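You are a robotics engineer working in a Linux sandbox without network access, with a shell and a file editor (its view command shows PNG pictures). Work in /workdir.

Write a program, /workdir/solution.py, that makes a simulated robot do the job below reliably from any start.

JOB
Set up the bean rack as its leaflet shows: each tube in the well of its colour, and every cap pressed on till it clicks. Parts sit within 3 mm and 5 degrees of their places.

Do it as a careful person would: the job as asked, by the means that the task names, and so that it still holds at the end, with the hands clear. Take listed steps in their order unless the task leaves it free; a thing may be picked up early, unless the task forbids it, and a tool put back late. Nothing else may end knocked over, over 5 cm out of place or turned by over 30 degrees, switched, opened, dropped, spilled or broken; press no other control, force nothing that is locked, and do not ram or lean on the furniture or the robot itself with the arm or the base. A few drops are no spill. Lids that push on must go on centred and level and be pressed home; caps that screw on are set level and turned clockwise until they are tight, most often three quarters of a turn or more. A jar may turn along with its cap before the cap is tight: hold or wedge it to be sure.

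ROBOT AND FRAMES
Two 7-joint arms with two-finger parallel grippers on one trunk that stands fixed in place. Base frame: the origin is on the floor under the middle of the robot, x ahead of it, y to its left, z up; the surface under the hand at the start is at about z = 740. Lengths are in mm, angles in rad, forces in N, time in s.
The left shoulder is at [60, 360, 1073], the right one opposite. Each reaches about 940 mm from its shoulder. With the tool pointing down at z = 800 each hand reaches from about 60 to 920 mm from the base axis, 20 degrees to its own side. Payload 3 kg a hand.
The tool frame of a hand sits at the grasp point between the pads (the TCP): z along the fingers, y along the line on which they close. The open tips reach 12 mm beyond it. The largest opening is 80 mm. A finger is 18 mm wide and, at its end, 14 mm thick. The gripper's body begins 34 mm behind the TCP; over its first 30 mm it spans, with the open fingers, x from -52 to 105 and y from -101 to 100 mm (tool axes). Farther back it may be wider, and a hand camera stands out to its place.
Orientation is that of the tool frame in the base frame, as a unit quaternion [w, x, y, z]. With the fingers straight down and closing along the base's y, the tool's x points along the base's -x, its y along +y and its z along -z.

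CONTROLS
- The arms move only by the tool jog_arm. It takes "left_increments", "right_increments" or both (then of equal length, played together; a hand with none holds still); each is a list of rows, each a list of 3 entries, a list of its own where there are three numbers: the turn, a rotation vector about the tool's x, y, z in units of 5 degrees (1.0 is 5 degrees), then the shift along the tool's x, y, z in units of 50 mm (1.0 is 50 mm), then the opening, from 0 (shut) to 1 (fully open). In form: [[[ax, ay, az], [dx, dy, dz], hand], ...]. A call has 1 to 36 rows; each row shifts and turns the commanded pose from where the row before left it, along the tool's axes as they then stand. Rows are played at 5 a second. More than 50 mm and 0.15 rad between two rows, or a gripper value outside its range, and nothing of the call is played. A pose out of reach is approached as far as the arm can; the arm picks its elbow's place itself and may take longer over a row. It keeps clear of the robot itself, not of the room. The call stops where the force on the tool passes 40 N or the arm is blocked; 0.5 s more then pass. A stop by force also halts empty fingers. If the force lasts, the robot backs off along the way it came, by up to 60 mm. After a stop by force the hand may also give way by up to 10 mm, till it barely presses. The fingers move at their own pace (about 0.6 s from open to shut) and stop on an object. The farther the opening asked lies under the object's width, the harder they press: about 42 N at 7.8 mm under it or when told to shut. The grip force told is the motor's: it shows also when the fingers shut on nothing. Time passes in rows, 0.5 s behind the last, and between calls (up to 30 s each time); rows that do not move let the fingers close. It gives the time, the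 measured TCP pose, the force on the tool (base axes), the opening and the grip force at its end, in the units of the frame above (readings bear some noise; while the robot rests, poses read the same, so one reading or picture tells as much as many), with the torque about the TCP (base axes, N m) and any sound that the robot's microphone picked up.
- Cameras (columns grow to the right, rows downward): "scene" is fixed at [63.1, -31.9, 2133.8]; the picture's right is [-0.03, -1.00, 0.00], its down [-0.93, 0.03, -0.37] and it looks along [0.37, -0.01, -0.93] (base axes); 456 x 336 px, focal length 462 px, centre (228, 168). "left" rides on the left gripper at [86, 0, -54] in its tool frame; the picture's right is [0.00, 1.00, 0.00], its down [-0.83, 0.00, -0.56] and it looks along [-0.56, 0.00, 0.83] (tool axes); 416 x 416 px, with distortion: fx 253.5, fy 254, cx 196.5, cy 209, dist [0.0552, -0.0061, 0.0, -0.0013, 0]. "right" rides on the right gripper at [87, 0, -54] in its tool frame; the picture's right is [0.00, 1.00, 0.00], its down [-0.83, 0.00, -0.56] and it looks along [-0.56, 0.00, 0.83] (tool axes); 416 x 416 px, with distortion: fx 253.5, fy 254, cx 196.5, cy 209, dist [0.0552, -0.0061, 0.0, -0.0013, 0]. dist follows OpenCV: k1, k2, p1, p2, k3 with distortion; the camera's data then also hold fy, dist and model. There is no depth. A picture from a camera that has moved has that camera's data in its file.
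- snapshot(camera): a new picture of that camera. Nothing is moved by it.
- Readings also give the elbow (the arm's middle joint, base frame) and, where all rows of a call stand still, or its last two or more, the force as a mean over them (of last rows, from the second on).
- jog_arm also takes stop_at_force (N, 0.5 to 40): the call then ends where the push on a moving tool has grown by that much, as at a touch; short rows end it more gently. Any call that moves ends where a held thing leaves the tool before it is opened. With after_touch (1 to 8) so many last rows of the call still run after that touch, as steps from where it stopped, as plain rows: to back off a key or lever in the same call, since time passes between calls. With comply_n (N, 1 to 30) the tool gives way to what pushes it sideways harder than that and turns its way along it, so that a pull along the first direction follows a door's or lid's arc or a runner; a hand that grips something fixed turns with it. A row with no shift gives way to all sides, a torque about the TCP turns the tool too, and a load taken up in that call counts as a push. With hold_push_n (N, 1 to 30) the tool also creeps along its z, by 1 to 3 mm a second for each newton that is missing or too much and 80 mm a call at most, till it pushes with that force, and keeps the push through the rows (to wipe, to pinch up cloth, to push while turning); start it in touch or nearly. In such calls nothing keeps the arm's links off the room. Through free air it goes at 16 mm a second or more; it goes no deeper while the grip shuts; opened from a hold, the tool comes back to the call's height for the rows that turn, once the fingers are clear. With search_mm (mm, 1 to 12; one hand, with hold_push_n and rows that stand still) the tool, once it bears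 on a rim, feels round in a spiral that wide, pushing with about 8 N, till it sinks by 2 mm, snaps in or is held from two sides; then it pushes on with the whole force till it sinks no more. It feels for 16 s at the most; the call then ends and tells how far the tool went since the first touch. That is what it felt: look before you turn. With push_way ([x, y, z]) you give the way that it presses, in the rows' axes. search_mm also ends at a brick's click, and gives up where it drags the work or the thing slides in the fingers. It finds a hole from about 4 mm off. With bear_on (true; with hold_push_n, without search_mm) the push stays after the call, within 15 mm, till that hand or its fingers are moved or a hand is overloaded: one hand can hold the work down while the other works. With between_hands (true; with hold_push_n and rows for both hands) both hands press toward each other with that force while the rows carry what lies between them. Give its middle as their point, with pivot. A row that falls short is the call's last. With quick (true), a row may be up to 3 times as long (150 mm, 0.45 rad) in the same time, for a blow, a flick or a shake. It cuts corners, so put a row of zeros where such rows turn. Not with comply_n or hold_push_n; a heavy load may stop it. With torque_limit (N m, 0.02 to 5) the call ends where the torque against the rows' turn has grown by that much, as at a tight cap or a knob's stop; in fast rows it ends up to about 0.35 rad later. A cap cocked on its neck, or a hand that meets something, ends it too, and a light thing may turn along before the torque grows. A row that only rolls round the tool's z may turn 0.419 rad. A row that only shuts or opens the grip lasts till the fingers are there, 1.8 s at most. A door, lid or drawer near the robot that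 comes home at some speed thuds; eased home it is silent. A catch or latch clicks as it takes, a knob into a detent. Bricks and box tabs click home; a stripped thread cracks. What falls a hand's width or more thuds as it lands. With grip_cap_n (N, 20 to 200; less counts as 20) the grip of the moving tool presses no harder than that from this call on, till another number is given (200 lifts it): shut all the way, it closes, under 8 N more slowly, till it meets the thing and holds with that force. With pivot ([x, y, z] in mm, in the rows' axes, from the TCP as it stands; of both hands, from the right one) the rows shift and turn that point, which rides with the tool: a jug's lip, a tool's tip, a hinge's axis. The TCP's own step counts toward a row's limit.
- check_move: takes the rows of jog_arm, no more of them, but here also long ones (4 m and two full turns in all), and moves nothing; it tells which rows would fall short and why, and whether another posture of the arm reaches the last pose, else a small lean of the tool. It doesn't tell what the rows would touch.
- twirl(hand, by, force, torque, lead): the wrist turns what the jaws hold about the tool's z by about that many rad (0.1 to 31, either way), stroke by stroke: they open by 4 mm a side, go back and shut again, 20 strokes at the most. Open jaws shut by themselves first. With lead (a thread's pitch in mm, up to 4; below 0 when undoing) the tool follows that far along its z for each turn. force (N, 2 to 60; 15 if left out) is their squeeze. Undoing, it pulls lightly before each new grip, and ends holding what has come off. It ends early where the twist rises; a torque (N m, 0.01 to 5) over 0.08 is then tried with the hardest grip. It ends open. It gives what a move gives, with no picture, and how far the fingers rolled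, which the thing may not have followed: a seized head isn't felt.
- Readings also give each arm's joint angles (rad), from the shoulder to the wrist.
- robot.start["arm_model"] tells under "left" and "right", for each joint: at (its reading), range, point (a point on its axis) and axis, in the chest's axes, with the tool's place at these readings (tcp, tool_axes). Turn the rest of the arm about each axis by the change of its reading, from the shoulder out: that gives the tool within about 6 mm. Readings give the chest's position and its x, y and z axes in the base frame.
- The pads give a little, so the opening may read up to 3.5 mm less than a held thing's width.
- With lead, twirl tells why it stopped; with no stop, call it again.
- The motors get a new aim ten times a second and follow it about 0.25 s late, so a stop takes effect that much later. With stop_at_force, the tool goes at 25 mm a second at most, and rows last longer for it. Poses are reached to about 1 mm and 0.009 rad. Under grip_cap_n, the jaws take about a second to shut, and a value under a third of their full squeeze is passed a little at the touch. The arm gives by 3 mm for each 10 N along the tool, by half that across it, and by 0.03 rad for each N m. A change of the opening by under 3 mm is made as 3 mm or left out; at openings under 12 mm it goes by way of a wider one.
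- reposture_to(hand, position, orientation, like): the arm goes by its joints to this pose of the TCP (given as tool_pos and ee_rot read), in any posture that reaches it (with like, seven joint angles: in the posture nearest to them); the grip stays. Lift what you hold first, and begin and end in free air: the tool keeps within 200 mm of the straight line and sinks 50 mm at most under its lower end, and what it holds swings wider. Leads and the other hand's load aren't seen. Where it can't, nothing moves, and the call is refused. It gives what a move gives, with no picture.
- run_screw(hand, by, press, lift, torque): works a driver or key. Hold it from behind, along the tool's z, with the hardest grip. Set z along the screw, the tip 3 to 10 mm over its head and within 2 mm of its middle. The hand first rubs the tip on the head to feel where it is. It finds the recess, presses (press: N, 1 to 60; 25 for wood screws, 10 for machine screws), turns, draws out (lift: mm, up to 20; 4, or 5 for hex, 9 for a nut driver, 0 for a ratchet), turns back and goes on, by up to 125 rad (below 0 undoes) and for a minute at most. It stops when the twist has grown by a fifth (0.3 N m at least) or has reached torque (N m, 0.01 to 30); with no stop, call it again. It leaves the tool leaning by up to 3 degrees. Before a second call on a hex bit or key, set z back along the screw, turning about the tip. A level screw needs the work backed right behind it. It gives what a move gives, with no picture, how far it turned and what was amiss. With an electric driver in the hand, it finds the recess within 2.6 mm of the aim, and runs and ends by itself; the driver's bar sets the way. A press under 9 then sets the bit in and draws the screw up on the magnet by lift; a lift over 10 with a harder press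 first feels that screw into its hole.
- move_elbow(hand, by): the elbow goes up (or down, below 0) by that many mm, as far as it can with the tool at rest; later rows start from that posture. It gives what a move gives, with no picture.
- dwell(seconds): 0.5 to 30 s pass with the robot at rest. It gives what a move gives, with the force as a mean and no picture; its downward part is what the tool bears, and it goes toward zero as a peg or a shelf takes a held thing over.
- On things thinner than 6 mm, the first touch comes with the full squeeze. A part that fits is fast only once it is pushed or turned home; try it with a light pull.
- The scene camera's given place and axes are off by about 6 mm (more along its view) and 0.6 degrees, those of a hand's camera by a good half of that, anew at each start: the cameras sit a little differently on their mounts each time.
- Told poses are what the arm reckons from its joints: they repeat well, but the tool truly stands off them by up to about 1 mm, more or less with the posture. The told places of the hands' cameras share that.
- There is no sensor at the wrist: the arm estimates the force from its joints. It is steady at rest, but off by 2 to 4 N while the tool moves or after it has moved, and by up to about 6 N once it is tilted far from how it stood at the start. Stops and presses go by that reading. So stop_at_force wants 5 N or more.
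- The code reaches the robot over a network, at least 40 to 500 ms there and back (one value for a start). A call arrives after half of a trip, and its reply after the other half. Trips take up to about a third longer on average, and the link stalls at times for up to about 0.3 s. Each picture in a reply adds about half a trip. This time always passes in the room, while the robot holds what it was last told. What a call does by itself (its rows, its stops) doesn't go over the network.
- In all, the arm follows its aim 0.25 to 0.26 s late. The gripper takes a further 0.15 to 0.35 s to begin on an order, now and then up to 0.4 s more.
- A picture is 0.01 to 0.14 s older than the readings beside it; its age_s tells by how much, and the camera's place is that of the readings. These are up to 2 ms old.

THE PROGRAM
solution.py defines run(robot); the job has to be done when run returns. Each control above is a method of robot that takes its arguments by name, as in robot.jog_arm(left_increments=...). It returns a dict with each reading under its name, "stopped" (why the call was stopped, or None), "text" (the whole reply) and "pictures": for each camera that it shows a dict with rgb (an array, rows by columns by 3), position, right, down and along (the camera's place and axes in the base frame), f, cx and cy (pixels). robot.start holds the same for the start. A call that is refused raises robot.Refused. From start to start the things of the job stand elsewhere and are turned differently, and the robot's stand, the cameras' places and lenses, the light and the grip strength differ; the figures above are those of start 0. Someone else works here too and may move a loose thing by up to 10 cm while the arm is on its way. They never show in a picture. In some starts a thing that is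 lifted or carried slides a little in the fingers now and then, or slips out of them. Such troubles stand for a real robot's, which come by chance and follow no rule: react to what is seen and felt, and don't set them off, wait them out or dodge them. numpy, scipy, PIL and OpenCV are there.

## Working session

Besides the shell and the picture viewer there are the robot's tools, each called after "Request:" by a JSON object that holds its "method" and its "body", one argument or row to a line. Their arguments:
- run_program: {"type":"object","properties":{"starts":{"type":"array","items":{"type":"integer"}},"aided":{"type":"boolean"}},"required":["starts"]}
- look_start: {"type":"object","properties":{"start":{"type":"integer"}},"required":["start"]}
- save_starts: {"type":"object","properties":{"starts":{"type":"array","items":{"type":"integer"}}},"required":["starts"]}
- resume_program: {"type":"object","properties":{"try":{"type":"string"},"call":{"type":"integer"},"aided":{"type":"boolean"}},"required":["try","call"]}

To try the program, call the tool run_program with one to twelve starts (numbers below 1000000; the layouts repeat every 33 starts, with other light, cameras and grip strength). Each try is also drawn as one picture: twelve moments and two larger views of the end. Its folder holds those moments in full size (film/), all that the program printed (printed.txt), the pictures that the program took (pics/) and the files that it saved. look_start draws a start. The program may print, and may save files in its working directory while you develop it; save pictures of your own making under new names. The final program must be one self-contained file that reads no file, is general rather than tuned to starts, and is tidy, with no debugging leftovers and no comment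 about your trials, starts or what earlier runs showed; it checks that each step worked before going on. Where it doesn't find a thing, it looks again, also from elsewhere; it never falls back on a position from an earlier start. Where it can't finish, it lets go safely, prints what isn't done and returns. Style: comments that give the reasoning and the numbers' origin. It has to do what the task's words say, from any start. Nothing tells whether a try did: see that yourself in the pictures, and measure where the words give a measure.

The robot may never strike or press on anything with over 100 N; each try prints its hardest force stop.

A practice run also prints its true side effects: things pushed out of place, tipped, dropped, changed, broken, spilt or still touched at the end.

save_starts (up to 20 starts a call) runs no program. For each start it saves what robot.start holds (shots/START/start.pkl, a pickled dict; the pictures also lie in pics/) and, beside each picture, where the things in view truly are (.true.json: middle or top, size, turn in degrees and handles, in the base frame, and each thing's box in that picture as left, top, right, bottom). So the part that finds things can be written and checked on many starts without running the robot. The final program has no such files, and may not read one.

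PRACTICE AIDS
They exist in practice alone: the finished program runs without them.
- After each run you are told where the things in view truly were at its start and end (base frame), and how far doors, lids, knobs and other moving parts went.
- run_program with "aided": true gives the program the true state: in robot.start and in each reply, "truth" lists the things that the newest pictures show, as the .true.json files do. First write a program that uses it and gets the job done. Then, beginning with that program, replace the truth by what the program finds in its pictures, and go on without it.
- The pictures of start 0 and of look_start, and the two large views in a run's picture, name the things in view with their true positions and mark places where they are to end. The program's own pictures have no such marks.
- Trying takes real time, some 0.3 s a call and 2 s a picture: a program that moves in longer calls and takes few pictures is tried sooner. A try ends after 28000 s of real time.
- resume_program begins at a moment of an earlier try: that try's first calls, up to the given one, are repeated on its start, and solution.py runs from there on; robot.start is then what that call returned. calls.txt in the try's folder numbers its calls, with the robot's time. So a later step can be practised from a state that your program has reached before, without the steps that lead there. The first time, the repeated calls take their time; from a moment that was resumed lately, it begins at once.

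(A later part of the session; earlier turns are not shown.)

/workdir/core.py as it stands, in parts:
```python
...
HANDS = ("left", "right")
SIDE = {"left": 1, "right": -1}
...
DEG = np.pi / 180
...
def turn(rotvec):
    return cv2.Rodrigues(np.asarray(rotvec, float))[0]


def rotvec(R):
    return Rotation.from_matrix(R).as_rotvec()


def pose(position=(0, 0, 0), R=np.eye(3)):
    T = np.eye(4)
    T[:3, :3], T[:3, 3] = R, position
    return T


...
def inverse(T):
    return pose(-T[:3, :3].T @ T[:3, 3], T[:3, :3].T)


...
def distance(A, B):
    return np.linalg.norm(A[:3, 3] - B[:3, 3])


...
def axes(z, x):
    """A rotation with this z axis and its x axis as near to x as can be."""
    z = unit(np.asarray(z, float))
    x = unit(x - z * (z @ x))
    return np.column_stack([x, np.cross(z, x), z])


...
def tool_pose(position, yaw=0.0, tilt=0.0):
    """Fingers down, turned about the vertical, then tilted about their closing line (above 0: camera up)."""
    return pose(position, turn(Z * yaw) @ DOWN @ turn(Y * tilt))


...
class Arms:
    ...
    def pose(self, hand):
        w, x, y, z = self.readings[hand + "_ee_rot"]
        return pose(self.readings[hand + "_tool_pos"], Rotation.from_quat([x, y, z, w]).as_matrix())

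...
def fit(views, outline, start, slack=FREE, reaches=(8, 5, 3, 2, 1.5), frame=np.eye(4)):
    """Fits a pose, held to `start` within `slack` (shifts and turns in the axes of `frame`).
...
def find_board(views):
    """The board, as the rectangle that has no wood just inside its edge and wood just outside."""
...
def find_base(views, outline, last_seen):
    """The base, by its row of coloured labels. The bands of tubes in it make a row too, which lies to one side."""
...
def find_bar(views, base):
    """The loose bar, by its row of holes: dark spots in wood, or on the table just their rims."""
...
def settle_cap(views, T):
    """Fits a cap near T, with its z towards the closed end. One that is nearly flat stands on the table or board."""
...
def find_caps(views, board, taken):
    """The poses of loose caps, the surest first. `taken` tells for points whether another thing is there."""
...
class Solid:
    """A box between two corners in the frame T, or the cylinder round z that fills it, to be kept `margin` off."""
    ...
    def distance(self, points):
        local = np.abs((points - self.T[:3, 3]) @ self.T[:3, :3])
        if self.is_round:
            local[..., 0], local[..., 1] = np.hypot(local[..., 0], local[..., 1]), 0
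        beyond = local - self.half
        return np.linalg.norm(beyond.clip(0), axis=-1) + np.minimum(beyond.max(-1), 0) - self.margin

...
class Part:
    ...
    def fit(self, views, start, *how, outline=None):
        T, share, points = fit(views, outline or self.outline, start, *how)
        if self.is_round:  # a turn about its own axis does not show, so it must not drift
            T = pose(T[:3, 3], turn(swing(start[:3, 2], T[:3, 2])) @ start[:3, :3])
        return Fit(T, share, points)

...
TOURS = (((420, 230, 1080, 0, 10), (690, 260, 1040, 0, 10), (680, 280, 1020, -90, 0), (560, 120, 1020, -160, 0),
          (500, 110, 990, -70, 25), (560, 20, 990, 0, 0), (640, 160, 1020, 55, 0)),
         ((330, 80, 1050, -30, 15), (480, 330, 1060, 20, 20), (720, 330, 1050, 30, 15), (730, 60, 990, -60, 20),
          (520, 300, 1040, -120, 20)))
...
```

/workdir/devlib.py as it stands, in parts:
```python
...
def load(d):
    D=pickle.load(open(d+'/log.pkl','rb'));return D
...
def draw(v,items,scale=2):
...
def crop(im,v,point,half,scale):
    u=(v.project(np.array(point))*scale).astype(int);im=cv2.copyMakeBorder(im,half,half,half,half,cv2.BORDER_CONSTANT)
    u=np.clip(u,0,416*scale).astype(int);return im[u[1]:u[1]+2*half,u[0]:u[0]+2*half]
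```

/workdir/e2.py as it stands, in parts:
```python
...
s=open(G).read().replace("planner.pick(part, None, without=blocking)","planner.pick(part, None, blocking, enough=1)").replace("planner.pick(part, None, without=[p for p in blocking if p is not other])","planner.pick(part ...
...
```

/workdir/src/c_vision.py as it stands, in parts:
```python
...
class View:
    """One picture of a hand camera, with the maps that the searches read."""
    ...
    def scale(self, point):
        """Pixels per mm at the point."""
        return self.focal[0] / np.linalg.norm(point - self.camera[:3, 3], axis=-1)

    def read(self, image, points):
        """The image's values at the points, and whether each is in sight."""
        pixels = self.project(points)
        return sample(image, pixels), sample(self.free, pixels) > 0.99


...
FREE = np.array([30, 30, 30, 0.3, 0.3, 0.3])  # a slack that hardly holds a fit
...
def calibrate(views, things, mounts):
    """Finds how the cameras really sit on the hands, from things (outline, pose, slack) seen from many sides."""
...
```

View /workdir/runs/028_start1012/film.png

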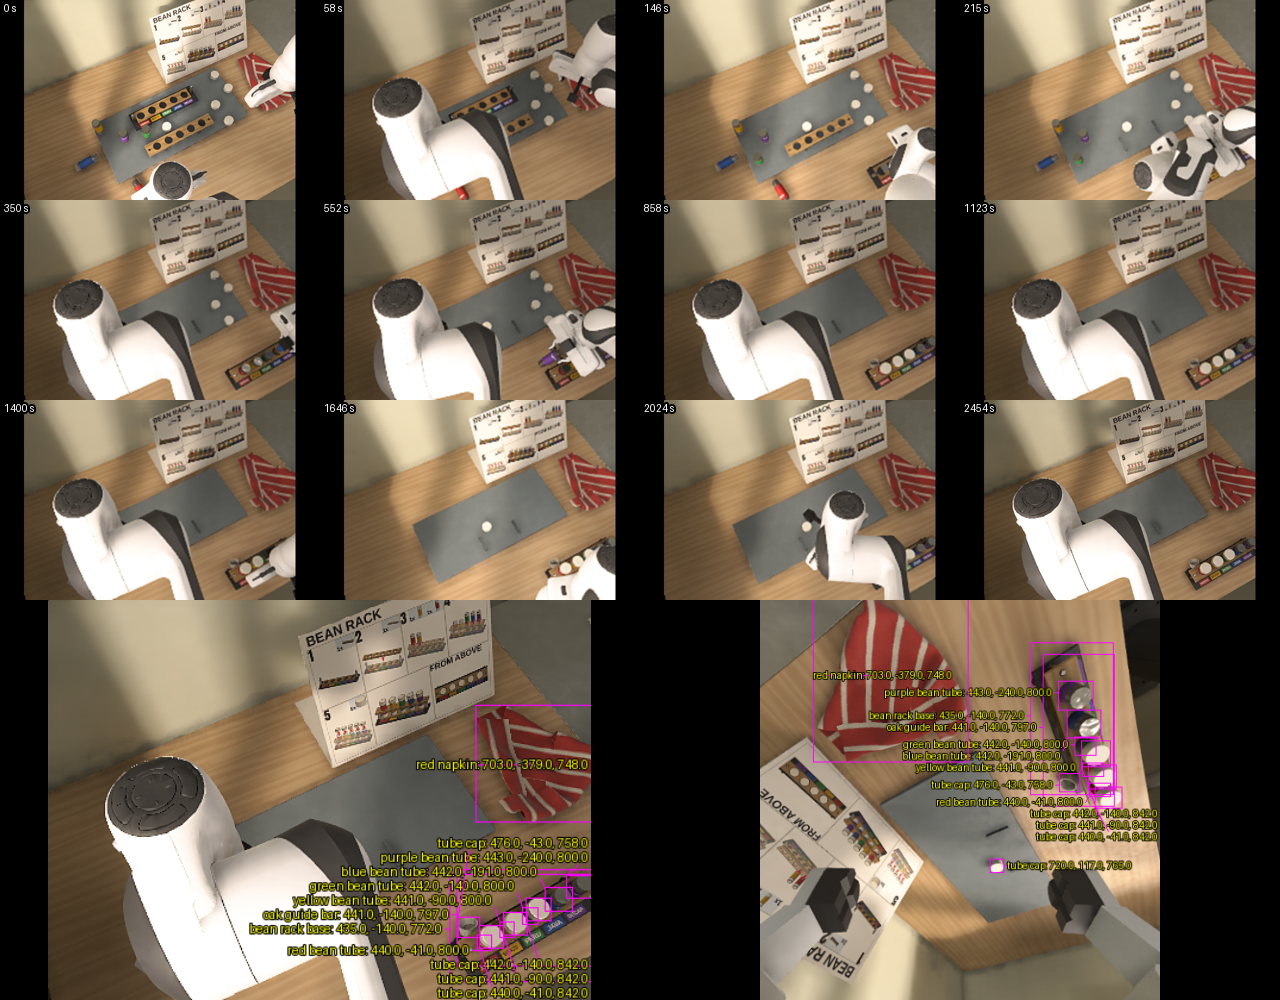

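```bash
cd /workdir && cat > offl.py <<'E'
from devlib import *
import os
CAM=pose((86.5,0,-54),axes([-.56,0,.83],Y))
def views_from(d):
    m={h:np.eye(4) for h in HANDS};V={}
    for f in glob.glob(d+'/pics/*.json'):
        n,h=os.path.basename(f)[:-5].split('_')
        if h not in HANDS or int(n)==0: continue
        p=json.load(open(f));V[int(n)]=(p,h,f[:-4]+'png')
    def get(n,gap=80):
        p,h,f=V[n];p=dict(p,rgb=cv2.imread(f)[...,::-1]);told=pose(p['position'],axes(p['along'],np.array(p['right'])))
        v=View(p,h,told@inverse(CAM),gap,m);v.n=n;return v
    return sorted(V),V,get,m
def groups(N,V):
    """surveys: runs of pictures that begin at the first station"""
    def at(n,st,h):
        p,hh,_=V[n];s=SIDE[h];x,y,z,yaw,t=st
        return hh==h and np.linalg.norm((tool_pose((x,s*y,z),s*yaw*DEG,t*DEG)@CAM)[:3,3]-p['position'])<8
    G=[]
    for n in N:
        if at(n,TOURS[0][0],'left'): G.append([[],[]])
        for k in (0,1):
            if G and any(at(n,st,h) for st in TOURS[k] for h in HANDS): G[-1][k].append(n)
    return G
def calib(vs,m):
    b=find_base(vs,base_outline,None);b,=calibrate(vs,[(base_outline,b,FREE)],m);bar=find_bar(vs,b)
    return calibrate(vs,[(base_outline,b,FREE),(bar_outline,bar,FREE)],m)
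E
cat > t40.py <<'E'
from offl import *
N,V,get,m=views_from('runs/028_start1012');G=groups(N,V);print([(g[0][0],len(g[0]),len(g[1])) for g in G])
vs=[get(n) for n in G[0][0]];calib(vs,m)
_sc=core.settle_cap
for k in (0,3,4):
    for full in (0,1):
        vs=[get(n) for n in G[k][0]+G[k][1]*full];board=find_board(vs)
        rack=Solid(pose((441,-140,759),turn(Z*-89*DEG)),((-143,-46,-19),(143,30,90)))
        caps=find_caps(vs,board,lambda s:rack.distance(s)<7)
        near=[v for v in vs if v.scale(np.array([720,117,765.]))>.45 and v.read(v.free,np.array([720,117,760.]))[1]]
        r=settle_cap(near,pose((720,117,765)))
        print(k,len(vs),board[:3,3],[T[:3,3].round().tolist() for T in caps],'direct',r.T[:3,3],r.T[2,2].round(2),round(r.share,2),r.points)
E
OMP_NUM_THREADS=1 python3 t40.py; sed -n '/^def cap_outline/,/^def calibrate/p' src/c_vision.py
```

```text
[(4, 14, 0), (202, 14, 8), (337, 14, 8), (418, 14, 8), (478, 14, 8), (538, 14, 8), (597, 14, 8), (656, 14, 8), (715, 14, 8), (773, 14, 8), (831, 14, 8), (892, 14, 8), (951, 14, 8), (1008, 14, 8)]
0 14 [743.1  88.9 753.6] [[835.0, -175.0, 765.0], [756.0, -193.0, 765.0], [631.0, -115.0, 765.0], [714.0, -105.0, 765.0], [720.0, 118.0, 765.0], [1001.0, -169.0, 757.0]] direct [719.9 117.7 765. ] 1.0 0.79 413
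0 14 [743.1  88.9 753.6] [[835.0, -175.0, 765.0], [756.0, -193.0, 765.0], [631.0, -115.0, 765.0], [714.0, -105.0, 765.0], [720.0, 118.0, 765.0], [1001.0, -169.0, 757.0]] direct [719.9 117.7 765. ] 1.0 0.79 413
3 14 [743.1  89.  753.6] [] direct [719.4 117.8 765. ] 1.0 0.71 414
3 22 [743.   88.5 753.7] [] direct [719.4 117.8 765. ] 1.0 0.72 587
4 14 [743.1  88.8 753.6] [] direct [719.5 117.5 765. ] 1.0 0.69 414
4 22 [743.1  88.5 753.5] [] direct [719.6 117.7 765. ] 1.0 0.7 584
def cap_outline(eye, edge="white"):
    """The rim turned to the eye, the far rim where the wall is in sight, the flanks, and the bore's near side."""
    up = np.sign(eye[2])
    near, far = ring(CAP_RADIUS, up * CAP_HALF, 36), ring(CAP_RADIUS, -up * CAP_HALF, 36)
    points, tangents, ways = bore = ring(CAP_BORE, -CAP_HALF)
    return [only(near, ~faces(near, eye), edge), only(near, faces(near, eye), "any" if up > 0 else "fall"),
            only(far, faces(far, eye), edge), flanks(eye, CAP_RADIUS, (-5, 0, 5), edge),
            only((points, tangents, -ways), faces(bore, eye) & (up < 0), "fall")]


def edge_strength(view, pixels, kind):
    """How much of an edge of this kind lies at each place of the search lines (0.5 px apart)."""
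    slope = gaussian_filter1d(sample(view.rgb, pixels), 1.6, axis=1, order=1, mode="nearest") * 2
    if kind == "fall":
        return -slope.mean(2)
    if kind == "white":  # against wood, blue falls the most; against the grey board, red does
        return np.maximum(-slope[..., 2], np.maximum(-slope[..., 0], slope[..., 0] - slope[..., 2]))
    strength = np.sqrt((slope ** 2).mean(2))
    if kind in PAINT:
        paint = np.pad(sample(view.paint[kind], pixels), ((0, 0), (6, 6)), "edge")
        strength *= np.clip(paint[:, :-12] - paint[:, 12:], 0, 1)
    return strength


def find_edges(view, outline, T, reach):
    """Looks across the outline, `reach` mm to either side.

    Returns for each point in sight: how it moves across its edge with a nudge of T (px), how far its edge lies
    (px) and whether one was found.
    """
    span = np.ceil(np.clip(reach * view.scale(T[:3, 3]), 1.5, 20))
    steps = np.arange(-span - 1, span + 1.1, 0.5)
    slopes, misses, found = [np.zeros((0, 6))], [np.zeros(0)], [np.zeros(0, bool)]
    for points, tangents, ways, kind in outline(inverse(T)[:3] @ view.camera[:, 3]):
        pixels, along, outward, *moved = view.project(apply(T, points + 0.1 * np.array(
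            [0 * points, tangents, ways] + [0 * points + axis for axis in (X, Y, Z)])))
        normal = unit((along - pixels) @ [[0, 1], [-1, 0]])
        normal *= np.sign(((outward - pixels) * normal).sum(1))[:, None]
        lines = pixels[:, None] + steps[:, None] * normal[:, None]
        clear = sample(view.free, lines) > 0.99
        seen = clear[:, np.abs(steps) <= 2].all(1)
        if not seen.any():
            continue
        strength = edge_strength(view, lines[seen], kind)
        inner = strength[:, 1:-1]
        peaks = (inner > strength[:, :-2]) & (inner >= strength[:, 2:]) & clear[seen][:, 1:-1]
        best = (inner * peaks / (1 + (steps[1:-1] / span) ** 2)).argmax(1)
        row = np.arange(len(best))
        before, top, after = (strength[row, best + k] for k in range(3))
        misses.append(steps[best + 1] + 0.25 * (before - after) / np.minimum(before - 2 * top + after, -1e-6))
        found.append(peaks[row, best] & (top > 2.5))  # grey levels a pixel: more than the grain makes
        shift = ((np.array(moved) - pixels) * normal).sum(2).T[seen] / 0.1
        slopes.append(np.hstack([shift, np.cross(points[seen], shift)]))
    return np.vstack(slopes), np.concatenate(misses), np.concatenate(found)


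EDGE_NOISE = 0.5  # px; more than a single edge errs by, as neighbouring points err alike
ARM_NOISE = np.diag([0.4] * 3 + [0.08 * DEG] * 3) ** 2  # how far one picture's told pose is off against another's
FREE = np.array([30, 30, 30, 0.3, 0.3, 0.3])  # a slack that hardly holds a fit

Fit = namedtuple("Fit", "T share points")  # a pose, the share of its outline that lies on edges, the points in sight


def equations(edges, step, tolerance):
    """One picture's normal equations for a nudge, with stray edges weighted down."""
    slopes, misses, found = edges
    weights = found / (1 + ((misses - slopes @ step) / tolerance) ** 2) ** 2 / EDGE_NOISE ** 2
    H, g = slopes.T @ (slopes * weights[:, None]), slopes.T @ (weights * misses)
    fade = np.linalg.inv(np.eye(6) + H @ ARM_NOISE)
    return fade @ H, fade @ g


def fit(views, outline, start, slack=FREE, reaches=(8, 5, 3, 2, 1.5), frame=np.eye(4)):
    """Fits a pose, held to `start` within `slack` (shifts and turns in the axes of `frame`).

    Round by round, edges are sought as many mm to either side as `reaches` says.
    """
    scaled = np.kron(np.eye(2), frame[:3, :3].T @ start[:3, :3]) / np.asarray(slack, float)[:, None]
    T, prior = start, scaled.T @ scaled
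    for reach in reaches:
        edges = [find_edges(view, outline, T, reach) for view in views]
        drift = inverse(start) @ T
        pull = -prior @ np.r_[drift[:3, 3], rotvec(drift[:3, :3])]
        step = np.zeros(6)
        for share in (1, 0.6, 0.4, 0.3):
            parts = [equations(e, step, max(0.9, share * reach * v.scale(T[:3, 3]))) for e, v in zip(edges, views)]
            step = np.linalg.solve(prior + sum(H for H, _ in parts), pull + sum(g for _, g in parts))
        T = T @ nudge(step)
    hits = np.concatenate([found & (np.abs(misses - slopes @ step) < max(1.2, 0.5 * reach * view.scale(T[:3, 3])))
                           for view, (slopes, misses, found) in zip(views, edges)])
    return Fit(T, hits.sum() / max(len(hits), 1), len(hits))


def best_match(fits):
    return max(fits, key=lambda result: result.share, default=Fit(None, 0, 0))


def best_pose(fits, least_share):
    best = best_match(fits)
    return best.T if best.share > least_share else None


def calibrate(views, things, mounts):
```

```bash
cd /workdir && cat > t41.py <<'E'
from offl import *
N,V,get,m=views_from('runs/028_start1012');G=groups(N,V)
vs=[get(n) for n in G[0][0]];b=calib(vs,m);print([T[:3,3] for T in b],{h:(m[h][:3,3],rotvec(m[h][:3,:3])/DEG) for h in m})
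_sc=core.settle_cap
def sc(v,T):
    r=_sc(v,T)
    if min(distance(r.T,pose(p)) for p in((720,117,765),(476,-43,758)))<25: print('   from',T[:3,3],'->',r.T[:3,3],r.T[:3,2].round(2),round(r.share,2),r.points)
    return r
core.settle_cap=sc
vs=[get(n) for n in G[4][0]+G[4][1]];board=find_board(vs)
rack=Solid(pose((441,-140,759),turn(Z*-89*DEG)),((-143,-46,-19),(143,30,0)))
find_caps(vs,board,lambda s:rack.distance(s)<7)
rows=[]
for P,T in (((720,117,765),pose((719.6,117.6,765))),((476,-43,758),pose((476,-43,758),axes(X,Z)))):
    P=np.array(P,float);near=[v for v in vs if v.scale(P)>.45 and v.read(v.free,P)[1]]
    sh=[fit([v],cap_outline,T,[.01]*3+[1e-4]*3,(1.5,)) for v in near];print([(v.n,round(v.scale(P),2),round(s.share,2)) for v,s in zip(near,sh)])
    near=sorted(near,key=lambda v:-v.scale(P))[:8]
    rows.append(np.hstack([crop(draw(v,[(cap_outline,T)] if k%2==0 else [],3),v,P,80,3) for k,v in enumerate(near)]))
cv2.imwrite('m.png',np.vstack(rows))
E
OMP_NUM_THREADS=1 python3 t41.py
```

```text
[array([807.4,  89.7, 774.6]), array([668. ,  87.5, 773.8])] {'left': (array([ 0.4,  1.4, -2.1]), array([-0.4,  0.3, -0.2])), 'right': (array([0. , 2.2, 1.8]), array([-0.1, -0.5, -0.1]))}
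[(478, np.float64(0.46), np.float64(0.56)), (480, np.float64(0.65), np.float64(0.78)), (482, np.float64(0.63), np.float64(0.76)), (486, np.float64(0.64), np.float64(0.65)), (488, np.float64(0.66), np.float64(0.47)), (490, np.float64(0.75), np.float64(0.66)), (504, np.float64(0.64), np.float64(0.92)), (515, np.float64(0.49), np.float64(0.62)), (518, np.float64(0.62), np.float64(0.78)), (520, np.float64(0.55), np.float64(0.76))]
[(478, np.float64(0.51), np.float64(0.21)), (484, np.float64(0.62), np.float64(0.42)), (486, np.float64(0.67), np.float64(0.42)), (488, np.float64(0.86), np.float64(0.18)), (494, np.float64(0.56), np.float64(0.17)), (498, np.float64(0.51), np.float64(0.44)), (500, np.float64(0.69), np.float64(0.37)), (502, np.float64(0.75), np.float64(0.42)), (504, np.float64(0.88), np.float64(0.11)), (513, np.float64(0.56), np.float64(0.2)), (520, np.float64(0.47), np.float64(0.57)), (524, np.float64(0.6), np.float64(0.14)), (526, np.float64(0.54), np.float64(0.35)), (530, np.float64(0.53), np.float64(0.42))]
```

View /workdir/m.png

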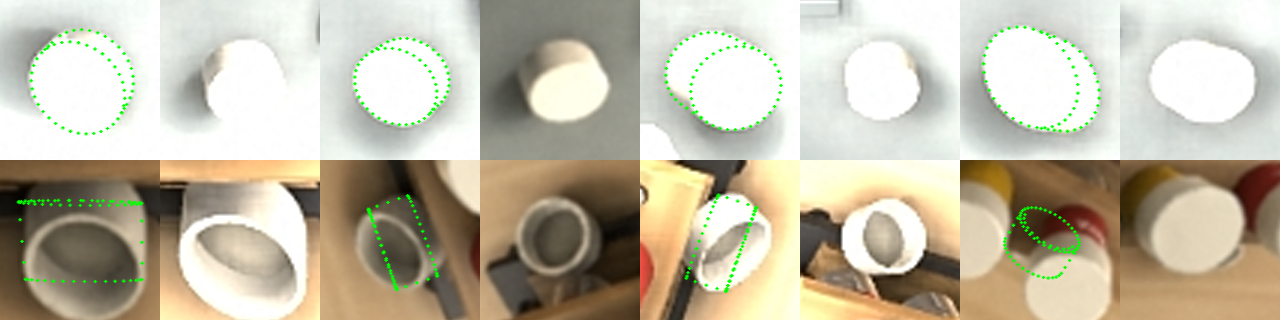

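```bash
cd /workdir && cmp solution.py bak/final_b.py && wc -l src/*.py solution.py && cat src/d_find.py
```

```text
   123 src/a_head.py
    61 src/a_parts.py
   118 src/b_arms.py
   300 src/c_vision.py
   315 src/d_find.py
   286 src/e_room.py
   365 src/f_plan.py
   625 src/g_job.py
  2193 solution.py
  4386 total


# ---------------------------------------------------------------- finding the things
# Each search projects the pictures onto a plan of the table, guesses poses there, and fits them to the edges.

CELL = 3.0  # about what a pixel covers at the far side of a survey picture
WORK_AREA = ((180, -560), (1060, 620))  # a little more than the hands reach
GRID = np.stack(np.meshgrid(*[np.arange(low, high, CELL) for low, high in np.transpose(WORK_AREA)]), -1)
LEVEL = np.array([30, 30, 0.5, 0.2 * DEG, 0.2 * DEG, 0.3])  # slack of a thing that stands flat at a known height


def level(height):
    """The cells of the table's plan, at this height."""
    return np.dstack([GRID, np.full(GRID.shape[:2], height)])


def on_plan(image, points):
    return sample(image, (points[..., :2] - WORK_AREA[0]) / CELL)


def fuse(views, height, measure):
    """A plan of measure(view, pixels), averaged over the views; steep views count the most, and one alone less."""
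    points, total, weight = level(height), 0, 0.15
    for view in views:
        pixels = view.project(points)
        share = cv2.erode(sample(view.free, pixels), np.ones((15, 15))) * unit(view.camera[:3, 3] - points)[..., 2] ** 2
        total, weight = total + share * measure(view, pixels), weight + share
    return (total / weight).astype(np.float32)


def peaks(image, height, least, count):
    top = (image == maximum_filter(image, 9)) & (image > least)
    return level(height)[top][np.argsort(-image[top])[:count]]


def annulus_mean(image, inner, outer):
    n = int(outer / CELL)
    radius = CELL * np.hypot(*np.mgrid[-n:n + 1, -n:n + 1])
    kernel = ((radius >= inner) & (radius <= outer)).astype(np.float32)
    return cv2.filter2D(image, -1, kernel / kernel.sum())


def around(image, radius, count):
    """The plan's values at so many points on a circle round each cell."""
    steps = [np.round(heading(a)[:2] * radius / CELL).astype(int) for a in np.arange(count) * 2 * np.pi / count]
    return np.array([np.roll(image, step, (0, 1)) for step in steps])


def stripes(image):
    """How much of the plan's value goes on to both sides, which a spot of a cap's or a hole's size does not."""
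    return np.minimum(*np.split(around(image, 26, 24), 2)).max(0)


def wood_plan(views, height):
    return fuse(views, height, lambda view, pixels: sample(view.wood, pixels))


def find_board(views):
    """The board, as the rectangle that has no wood just inside its edge and wood just outside."""
    wood = wood_plan(views, BOARD - 6)
    offsets = CELL * np.dstack(np.mgrid[-115:116, -115:116][::-1])
    best = -1.0, None
    for yaw in np.arange(-178, 0, 4) * DEG:
        beyond = (np.abs(offsets @ turn(Z * yaw)[:2, :2]) - BOARD_HALF).max(2)
        kernel = (np.sign(beyond) * (np.abs(beyond) < 24)).astype(np.float32)
        match = cv2.filter2D(wood, -1, kernel / (kernel > 0).sum(), borderType=cv2.BORDER_CONSTANT)
        if match.max() > best[0]:
            best = match.max(), pose(level(BOARD).reshape(-1, 3)[match.argmax()], turn(Z * yaw))
    return fit(views, board_outline, best[1], LEVEL, (14, 10, 6, 4)).T if best[0] > 0.25 else None


def find_leaflet(views, board):
    """The leaflet behind the board, as the sheet that has wood before its foot and beside its lower corners."""
    up = np.array([0, np.sin(LEAFLET_LEAN), np.cos(LEAFLET_LEAN)])
    edge = [(X * x, up, -Y) for x in np.linspace(-190, 190, 8)]
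    edge += [(X * side * LEAFLET_HALF_WIDTH + up * height, -X * side, X * side)
             for side in (-1, 1) for height in (20, 50, 80, 110)]
    probes = np.array([[point + 7 * inward for point, inward, _ in edge], [point + 7 * out for point, _, out in edge]])

    def best_of(start, xs, ys, yaws):
        poses = np.array([start @ pose((x, y, 0), turn(Z * yaw)) for x, y, yaw in itertools.product(xs, ys, yaws)])
        points = np.einsum("nij,skj->nski", poses[:, :3, :3], probes) + poses[:, None, None, :3, 3]
        total, weight = 0, 1
        for view in views:
            wood, seen = view.read(view.wood, points)
            total, weight = total + seen.all(1) * (wood[:, 1] - wood[:, 0]), weight + seen.all(1)
        scores = (total / weight).mean(1)
        return scores.max(), poses[scores.argmax()]

    behind = board @ pose((0, BOARD_HALF[1], TABLE - BOARD))
    _, T = best_of(behind, np.arange(-500, 501, 12), np.arange(5, 130, 10), np.array([-4, 0, 4]) * DEG)
    score, T = best_of(T, np.arange(-16, 17, 4), np.arange(-12, 13, 3), np.arange(-4, 5) * DEG)
    return T if score > 0.15 else None


def best_rows(maps, height):
    """Rows of five marks a pitch apart, mark k being read in maps[k]: (score, pose of the middle), the best first."""
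    ways, rows = np.array([heading(a) for a in np.arange(0, 360, 2) * DEG]), []
    for k, image in enumerate(maps):
        for peak in peaks(image, height, 0.03, 16):
            marks = [on_plan(m, peak + ways * PITCH * (j - k)).clip(0) for j, m in enumerate(maps)]
            scores = np.sqrt(marks).mean(0)
            way = ways[scores.argmax()]
            rows.append((scores.max(), pose(peak + way * PITCH * (2 - k), axes(Z, way))))
    rows.sort(key=lambda row: -row[0])
    return [row for k, row in enumerate(rows) if all(distance(row[1], T) > 15 for _, T in rows[:k])]


def find_base(views, outline, last_seen):
    """The base, by its row of coloured labels. The bands of tubes in it make a row too, which lies to one side."""
    slack, reaches = (20, 20, 6, 0.07, 0.07, 0.1), (12, 10, 8, 5, 3)
    rows, results = [], [] if last_seen is None else [fit(views, outline, last_seen, LEVEL, reaches[2:])]
    for support in (BOARD, TABLE):
        height = support + BASE_HEIGHT - WELL_DEPTH
        maps = [annulus_mean(fuse(views, height, lambda v, pixels: sample(v.paint[c], pixels)), 0, 9) for c in COLOURS]
        rows += best_rows(maps, height)[:1]
    for aside, (score, row) in itertools.product((0, 14, -14, 28, -28, 42, -42, 56, -56, 70, -70), rows):
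        if score > 0.3 and (aside == 0 or best_pose(results, 0.5) is None):
            results.append(fit(views, outline, row @ pose((0, aside - LABEL_Y, WELL_DEPTH)), slack, reaches))
    return best_pose(results, 0.22)  # until the cameras are calibrated, as little as a third may match


def find_bar(views, base):
    """The loose bar, by its row of holes: dark spots in wood, or on the table just their rims."""
    def holes(view, pixels):
        light = sample(view.light, pixels)
        depth = annulus_mean(light, 18, 22) - annulus_mean(light, 0, 14)
        return np.clip(depth, 0, 0.6) * annulus_mean(sample(view.wood, pixels), 18, 22) ** 2

    rows, results = [], []
    for height in (BAR_ON_RESTS, BOARD + BAR_THICK, TABLE + BAR_THICK, base[2, 3] + PIN_TOP + BAR_THICK / 2):
        local = apply(inverse(base), level(height))
        off_block = (np.abs(local[..., 0]) > 130) | (np.abs(local[..., 1]) > 25) | (local[..., 2] > SHOULDER)
        plan = fuse(views, height, holes)
        rows.append(best_rows([(plan - stripes(plan)) * off_block] * 5, height))
    # If it has fallen, it may lean on something, and then its holes stand out less.
    for rank, along, roll in itertools.product(range(2), (0, -PITCH, PITCH), (0, -50, 50)):
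        for _, row in [found[rank] for found in rows if len(found) > rank]:
            bar = fit(views, bar_outline, row @ pose(X * along, turn(X * roll * DEG)), FREE, (12, 10, 8, 6))
            if bar.points > 150 and distance(bar.T, base) > 15 and bar.T[2, 3] > TABLE + 5:  # not the base's wells
                results.append(bar)
        if best_pose(results, 0.8) is not None:
            break
    return best_pose(results, 0.5)


def band_scores(views, colour, poses):
    """For each pose, how well the band would be of the colour and its surroundings not: 0 to 1."""
    middles, axis = np.array([T[:3, 3] for T in poses]), np.array([T[:3, 2] for T in poses])
    # (angle round the tube from the eye, radius, height)
    inside = [(a, TUBE_RADIUS, z) for a in (-0.8, 0, 0.8) for z in np.linspace(BAND[0] + 5, BAND[1] - 5, 5)]
    outside = [(a, TUBE_RADIUS + 6, z) for a in (-1.5, 1.5) for z in np.linspace(BAND[0] + 5, BAND[1] - 5, 3)]
    outside += [(a, TUBE_RADIUS, z) for a in (-0.5, 0, 0.5) for z in (BAND[0] - 8, BAND[1] + 8)]
    angle, radius, height = np.array(inside + outside).T[..., None]
    total, weight = 0, 0.2
    for view in views:
        sight = unit(view.camera[:3, 3] - middles)
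        across = np.cross(axis, sight)
        side, front = unit(across)[:, None], unit(np.cross(across, axis))[:, None]
        paint, seen = view.read(view.paint[colour], middles[:, None] + height * axis[:, None]
                                + radius * (np.cos(angle) * front + np.sin(angle) * side))
        share = seen.all(1) * (across ** 2).sum(1) * np.minimum(view.scale(middles), 1)
        score = paint[:, :len(inside)].mean(1) - 1.5 * paint[:, len(inside):].mean(1)
        total, weight = total + share * score.clip(0), weight + share
    return total / weight


def foil_end_lead(views, T):
    """Above 0 if T's z points to the foil: 15 mm beyond the band it is clear there, and dark with beans below."""
    middle, axis, total, weight = apply(T, Z * BAND_MIDDLE), T[:3, 2], 0, 0.02
    for view in views:
        side = unit(np.cross(axis, view.camera[:3, 3] - middle))
        front, levels, squareness = np.cross(side, axis), [], 1
        for end in (1, -1):
            tip = middle + end * axis * (BAND[1] - BAND_MIDDLE + 15.5)
            slant = end * axis @ unit(view.camera[:3, 3] - tip)
            # Seen aslant, the beans reach farthest on the tube's near or far side.
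            outermost = -front * np.clip(30 * slant, -11, 11)
            probes = [tip + outermost + axis * along + side * across for along in (-2, 2) for across in (-6, 0, 6)]
            levels.append(view.read(view.red, np.array(probes)))
            squareness *= 1 - slant ** 2
        if levels[0][1].all() and levels[1][1].all():
            share = (squareness * min(view.scale(middle), 1.5)) ** 2
            total, weight = total + share * (np.median(levels[0][0]) - np.median(levels[1][0])), weight + share
    return total / weight


def shows_foil(view, T):
    """Whether the end that T's z points to is the foil: that shines, while the bottom is as dark as the beans."""
    end = view.read(view.light, apply(T, np.vstack([ring(radius, TUBE_HALF)[0] for radius in (3, 6, 9, 11)])))[0]
    wall = ring(TUBE_RADIUS, BAND[1] + 4)
    beans = view.read(view.light, apply(T, wall[0][faces(wall, inverse(T)[:3] @ view.camera[:, 3])]))[0]
    return len(beans) == 0 or np.percentile(end, 96) - np.percentile(beans, 15) > 0.45


def stands_on_its_foil(views, colour, seat):
    """Whether the tube in the rack is upside down, which puts the upper edge of its band 8 mm lower."""
    def edge(eye):
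        return tube_outline(colour, in_rack=True)(eye)[2:]

    upright, reversed_ = (fit(views, edge, shifted(seat, -Z * drop), (0.8, 0.8, 1, DEG, DEG, DEG), (3, 2, 1.5))
                          for drop in (0, sum(BAND)))
    return reversed_.points > 5 and reversed_.share > upright.share + 0.45


def is_upright(T):
    return T[2, 2] > 0.7


def settle_tube(views, colour, T, reaches=(12, 8, 5, 3, 2)):
    """Fits a tube near T. A lying one gets its z towards the foil."""
    if is_upright(T):
        return fit(views, tube_outline(colour), pose(T[:3, 3]), (30, 30, 1.5, 0.5 * DEG, 0.5 * DEG, 0.01), reaches)
    tube = fit(views, tube_outline(colour), T, (30, 30, 3, 0.3, 0.3, 0.5), reaches)
    return tube._replace(T=tube.T @ TUBE_REVERSED) if foil_end_lead(views, tube.T) < 0 else tube


def find_tube(views, colour):
    """A loose tube, by its band: each patch of the colour suggests poses, and all views judge them."""
    guesses = []
    for view in views:
        mask = (view.paint[colour] * view.free > 0.5).astype(np.uint8)
        mask = cv2.morphologyEx(mask, cv2.MORPH_CLOSE, np.ones((3, 3)))
        _, _, stats, centroids = cv2.connectedComponentsWithStats(mask)
        for area, pixel in zip(stats[1:, cv2.CC_STAT_AREA], centroids[1:]):
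            spot = view.on_level(pixel, BOARD + 20)
            inside = (spot[:2] > WORK_AREA[0]).all() and (spot[:2] < WORK_AREA[1]).all()
            if inside and 250 < area / view.scale(spot) ** 2 < 4500:  # a band shows 30 x 53 mm, more when it stands
                for support in (TABLE, BOARD):
                    # What shows of a standing band lies 12 mm before the tube's axis on average.
                    front = view.on_level(pixel, support + TUBE_HALF + BAND_MIDDLE)
                    guesses.append(pose(front + 12 * unit((front - view.camera[:3, 3]) * (1, 1, 0)) - Z * BAND_MIDDLE))
                    middle = view.on_level(pixel, support + TUBE_RADIUS + 6) - 6 * Z
                    guesses += [pose(middle - heading(a) * BAND_MIDDLE, axes(heading(a), Z))
                                for a in np.arange(0, 180, 15) * DEG]
    if not guesses:
        return None
    tried, results = [], []
    for k in np.argsort(-band_scores(views, colour, guesses)):
        if len(tried) < 5 and all(np.linalg.norm(guesses[k][:3, 3] - T[:3, 3]) > 12 for T in tried):
            tried.append(guesses[k])
            tube = settle_tube(views, colour, guesses[k])
            results.append(tube._replace(share=tube.share * band_scores(views, colour, [tube.T])[0]))
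    return best_pose(results, 0.15)


def hollowness(views, T):
    """Above 0 if T's z points to the cap's open end, where the rim is lighter than what lies within."""
    total, weight = 0, 0.05
    for view in views:
        facing = T[:3, 2] @ unit(view.camera[:3, 3] - T[:3, 3])
        radii = (CAP_RADIUS - 1.3, CAP_RADIUS - 2.3, CAP_BORE - 3, CAP_BORE - 6)
        light, seen = view.read(view.light, apply(T, [ring(r, np.sign(facing) * CAP_HALF)[0] for r in radii]))
        seen = seen.all(0)
        if seen.mean() > 0.6:
            contrast = np.median((light[:2].max(0) - light[2:].min(0))[seen])
            share = (facing * min(view.scale(T[:3, 3]), 2)) ** 2
            total, weight = total + share * np.sign(facing) * (contrast - 0.08), weight + share
    return total / weight


def settle_cap(views, T):
    """Fits a cap near T, with its z towards the closed end. One that is nearly flat stands on the table or board."""
    T, share, points = fit(views, cap_outline, T, (30, 30, 8, 0.3, 0.3, 0.3), (10, 8, 5, 3, 2, 1.5))
    support = min(TABLE, BOARD, key=lambda height: abs(T[2, 3] - CAP_HALF - height))
    tilt = np.arccos(min(1, abs(T[2, 2])))
    if tilt < 14 * DEG and abs(T[2, 3] - CAP_HALF - support) < 4:
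        T = pose((T[0, 3], T[1, 3], support + CAP_HALF))
    elif 24 * DEG < tilt < 58 * DEG and abs(T[2, 3] - LEANING_HEIGHT) < 7:
        # Its shaded wall hardly shows, which makes it look steeper than it can be.
        frame = pose((T[0, 3], T[1, 3], LEANING_HEIGHT), axes(Z, T[:3, 2] * np.sign(T[2, 2])))
        T = fit(views, cap_outline, frame @ pose(R=turn(Y * LEANING_TILT)), (30, 30, 0.3, 3 * DEG, 0.3 * DEG, 0.3),
                (8, 5, 3, 2, 1.5), frame).T
    return Fit(T @ REVERSED if hollowness(views, T) > 0 else T, share, points)


def find_caps(views, board, taken):
    """The poses of loose caps, the surest first. `taken` tells for points whether another thing is there."""
    def stands_out(view, pixels):
        # A cap is lighter than the board and less brown than the table, to nearly all sides.
        maps = [annulus_mean(sample(m, pixels), 0, 9) for m in (view.red, view.blue)]
        red, blue = (m - around(m, 33, 8) for m in maps)
        return np.clip(np.sort(np.maximum(blue, 2 * (blue - red)), 0)[1:4].mean(0), 0, 0.6)

    def ridges(view, pixels):
        thin = cv2.morphologyEx(view.light, cv2.MORPH_TOPHAT, np.ones((7, 7)))
        return sample(cv2.dilate(np.minimum(thin, 0.4), np.ones((3, 3))), pixels)

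    height = TABLE + 20  # between the tops of caps on the table and the middles of those on the board
    blobs, found = fuse(views, height, stands_out), []
    blobs = annulus_mean(np.sort(around(blobs, 7, 8), 0)[1] - 0.7 * stripes(blobs), 0, 5)  # a cap fills a disc
    spots = [spot for spot in peaks(blobs, height, 0.05, 60) if not taken(spot)][:16]
    for support in (TABLE, BOARD):  # of one that is upside down, just the thin rim may stand out
        rings = np.sort(around(fuse(views, support + 2 * CAP_HALF, ridges), (CAP_RADIUS + CAP_BORE) / 2, 16), 0)[3]
        spots += [spot for spot in peaks(rings, height, 0.08, 30) if not taken(spot)][:4]
    for spot in spots:
        if any(np.linalg.norm(cap.T[:2, 3] - spot[:2]) < 20 for cap in found):
            continue
        near = [v for v in views if v.scale(spot) > 0.45 and v.read(v.free, spot)[1]]
        local = apply(inverse(board), spot)
        beyond = np.abs(local[:2]) - BOARD_HALF
        guesses = [pose(spot + Z * (support + CAP_HALF - height)) for support, possible in
                   ((BOARD, beyond.max() < 8), (TABLE, beyond.max() > 8)) if possible]
        if abs(beyond.max()) < 30:  # it may lean on the board's edge
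            outward = board[:3, beyond.argmax()] * np.sign(local[beyond.argmax()])
            guesses.append(pose(spot, axes(Z + 0.7 * outward, outward)))
        results = [settle_cap(near, T) for T in guesses if near]
        if best_pose(results, 0.7) is None:  # or lie on its side
            results += [settle_cap(near, pose(spot + Z * (guesses[0][2, 3] + CAP_HALF - height), axes(heading(a), Z)))
                        for a in np.arange(0, 180, 45) * DEG if near]
        cap = best_match(results)
        if cap.share > 0.68 and cap.points > 60 and cap.T[2, 3] < BOARD + 35 and not taken(cap.T[:3, 3]):
            found.append(cap)
    poses = [cap.T for cap in sorted(found, key=lambda cap: -cap.share)]
    return [T for k, T in enumerate(poses) if all(distance(T, other) > 25 for other in poses[:k])]
```

```bash
cd /workdir && cat offl.py && cat t41.py && ls runs | tail -30
```

```text
from devlib import *
import os
CAM=pose((86.5,0,-54),axes([-.56,0,.83],Y))
def views_from(d):
    m={h:np.eye(4) for h in HANDS};V={}
    for f in glob.glob(d+'/pics/*.json'):
        n,h=os.path.basename(f)[:-5].split('_')
        if h not in HANDS or int(n)==0: continue
        p=json.load(open(f));V[int(n)]=(p,h,f[:-4]+'png')
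    def get(n,gap=80):
        p,h,f=V[n];p=dict(p,rgb=cv2.imread(f)[...,::-1]);told=pose(p['position'],axes(p['along'],np.array(p['right'])))
        v=View(p,h,told@inverse(CAM),gap,m);v.n=n;return v
    return sorted(V),V,get,m
def groups(N,V):
    """surveys: runs of pictures that begin at the first station"""
    def at(n,st,h):
        p,hh,_=V[n];s=SIDE[h];x,y,z,yaw,t=st
        return hh==h and np.linalg.norm((tool_pose((x,s*y,z),s*yaw*DEG,t*DEG)@CAM)[:3,3]-p['position'])<8
    G=[]
    for n in N:
        if at(n,TOURS[0][0],'left'): G.append([[],[]])
        for k in (0,1):
            if G and any(at(n,st,h) for st in TOURS[k] for h in HANDS): G[-1][k].append(n)
    return G
def calib(vs,m):
    b=find_base(vs,base_outline,None);b,=calibrate(vs,[(base_outline,b,FREE)],m);bar=find_bar(vs,b)
    return calibrate(vs,[(base_outline,b,FREE),(bar_outline,bar,FREE)],m)
from offl import *
N,V,get,m=views_from('runs/028_start1012');G=groups(N,V)
vs=[get(n) for n in G[0][0]];b=calib(vs,m);print([T[:3,3] for T in b],{h:(m[h][:3,3],rotvec(m[h][:3,:3])/DEG) for h in m})
_sc=core.settle_cap
def sc(v,T):
    r=_sc(v,T)
    if min(distance(r.T,pose(p)) for p in((720,117,765),(476,-43,758)))<25: print('   from',T[:3,3],'->',r.T[:3,3],r.T[:3,2].round(2),round(r.share,2),r.points)
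    return r
core.settle_cap=sc
vs=[get(n) for n in G[4][0]+G[4][1]];board=find_board(vs)
rack=Solid(pose((441,-140,759),turn(Z*-89*DEG)),((-143,-46,-19),(143,30,0)))
find_caps(vs,board,lambda s:rack.distance(s)<7)
rows=[]
for P,T in (((720,117,765),pose((719.6,117.6,765))),((476,-43,758),pose((476,-43,758),axes(X,Z)))):
    P=np.array(P,float);near=[v for v in vs if v.scale(P)>.45 and v.read(v.free,P)[1]]
    sh=[fit([v],cap_outline,T,[.01]*3+[1e-4]*3,(1.5,)) for v in near];print([(v.n,round(v.scale(P),2),round(s.share,2)) for v,s in zip(near,sh)])
    near=sorted(near,key=lambda v:-v.scale(P))[:8]
    rows.append(np.hstack([crop(draw(v,[(cap_outline,T)] if k%2==0 else [],3),v,P,80,3) for k,v in enumerate(near)]))
cv2.imwrite('m.png',np.vstack(rows))
026_start147
026_start148
026_start150
026_start155
026_start161
026_start162
027_start1000
027_start1001
027_start990
027_start991
027_start992
027_start993
027_start994
027_start995
027_start996
027_start997
027_start998
027_start999
028_start1002
028_start1003
028_start1004
028_start1005
028_start1006
028_start1007
028_start1008
028_start1009
028_start1010
028_start1011
028_start1012
028_start1013
```

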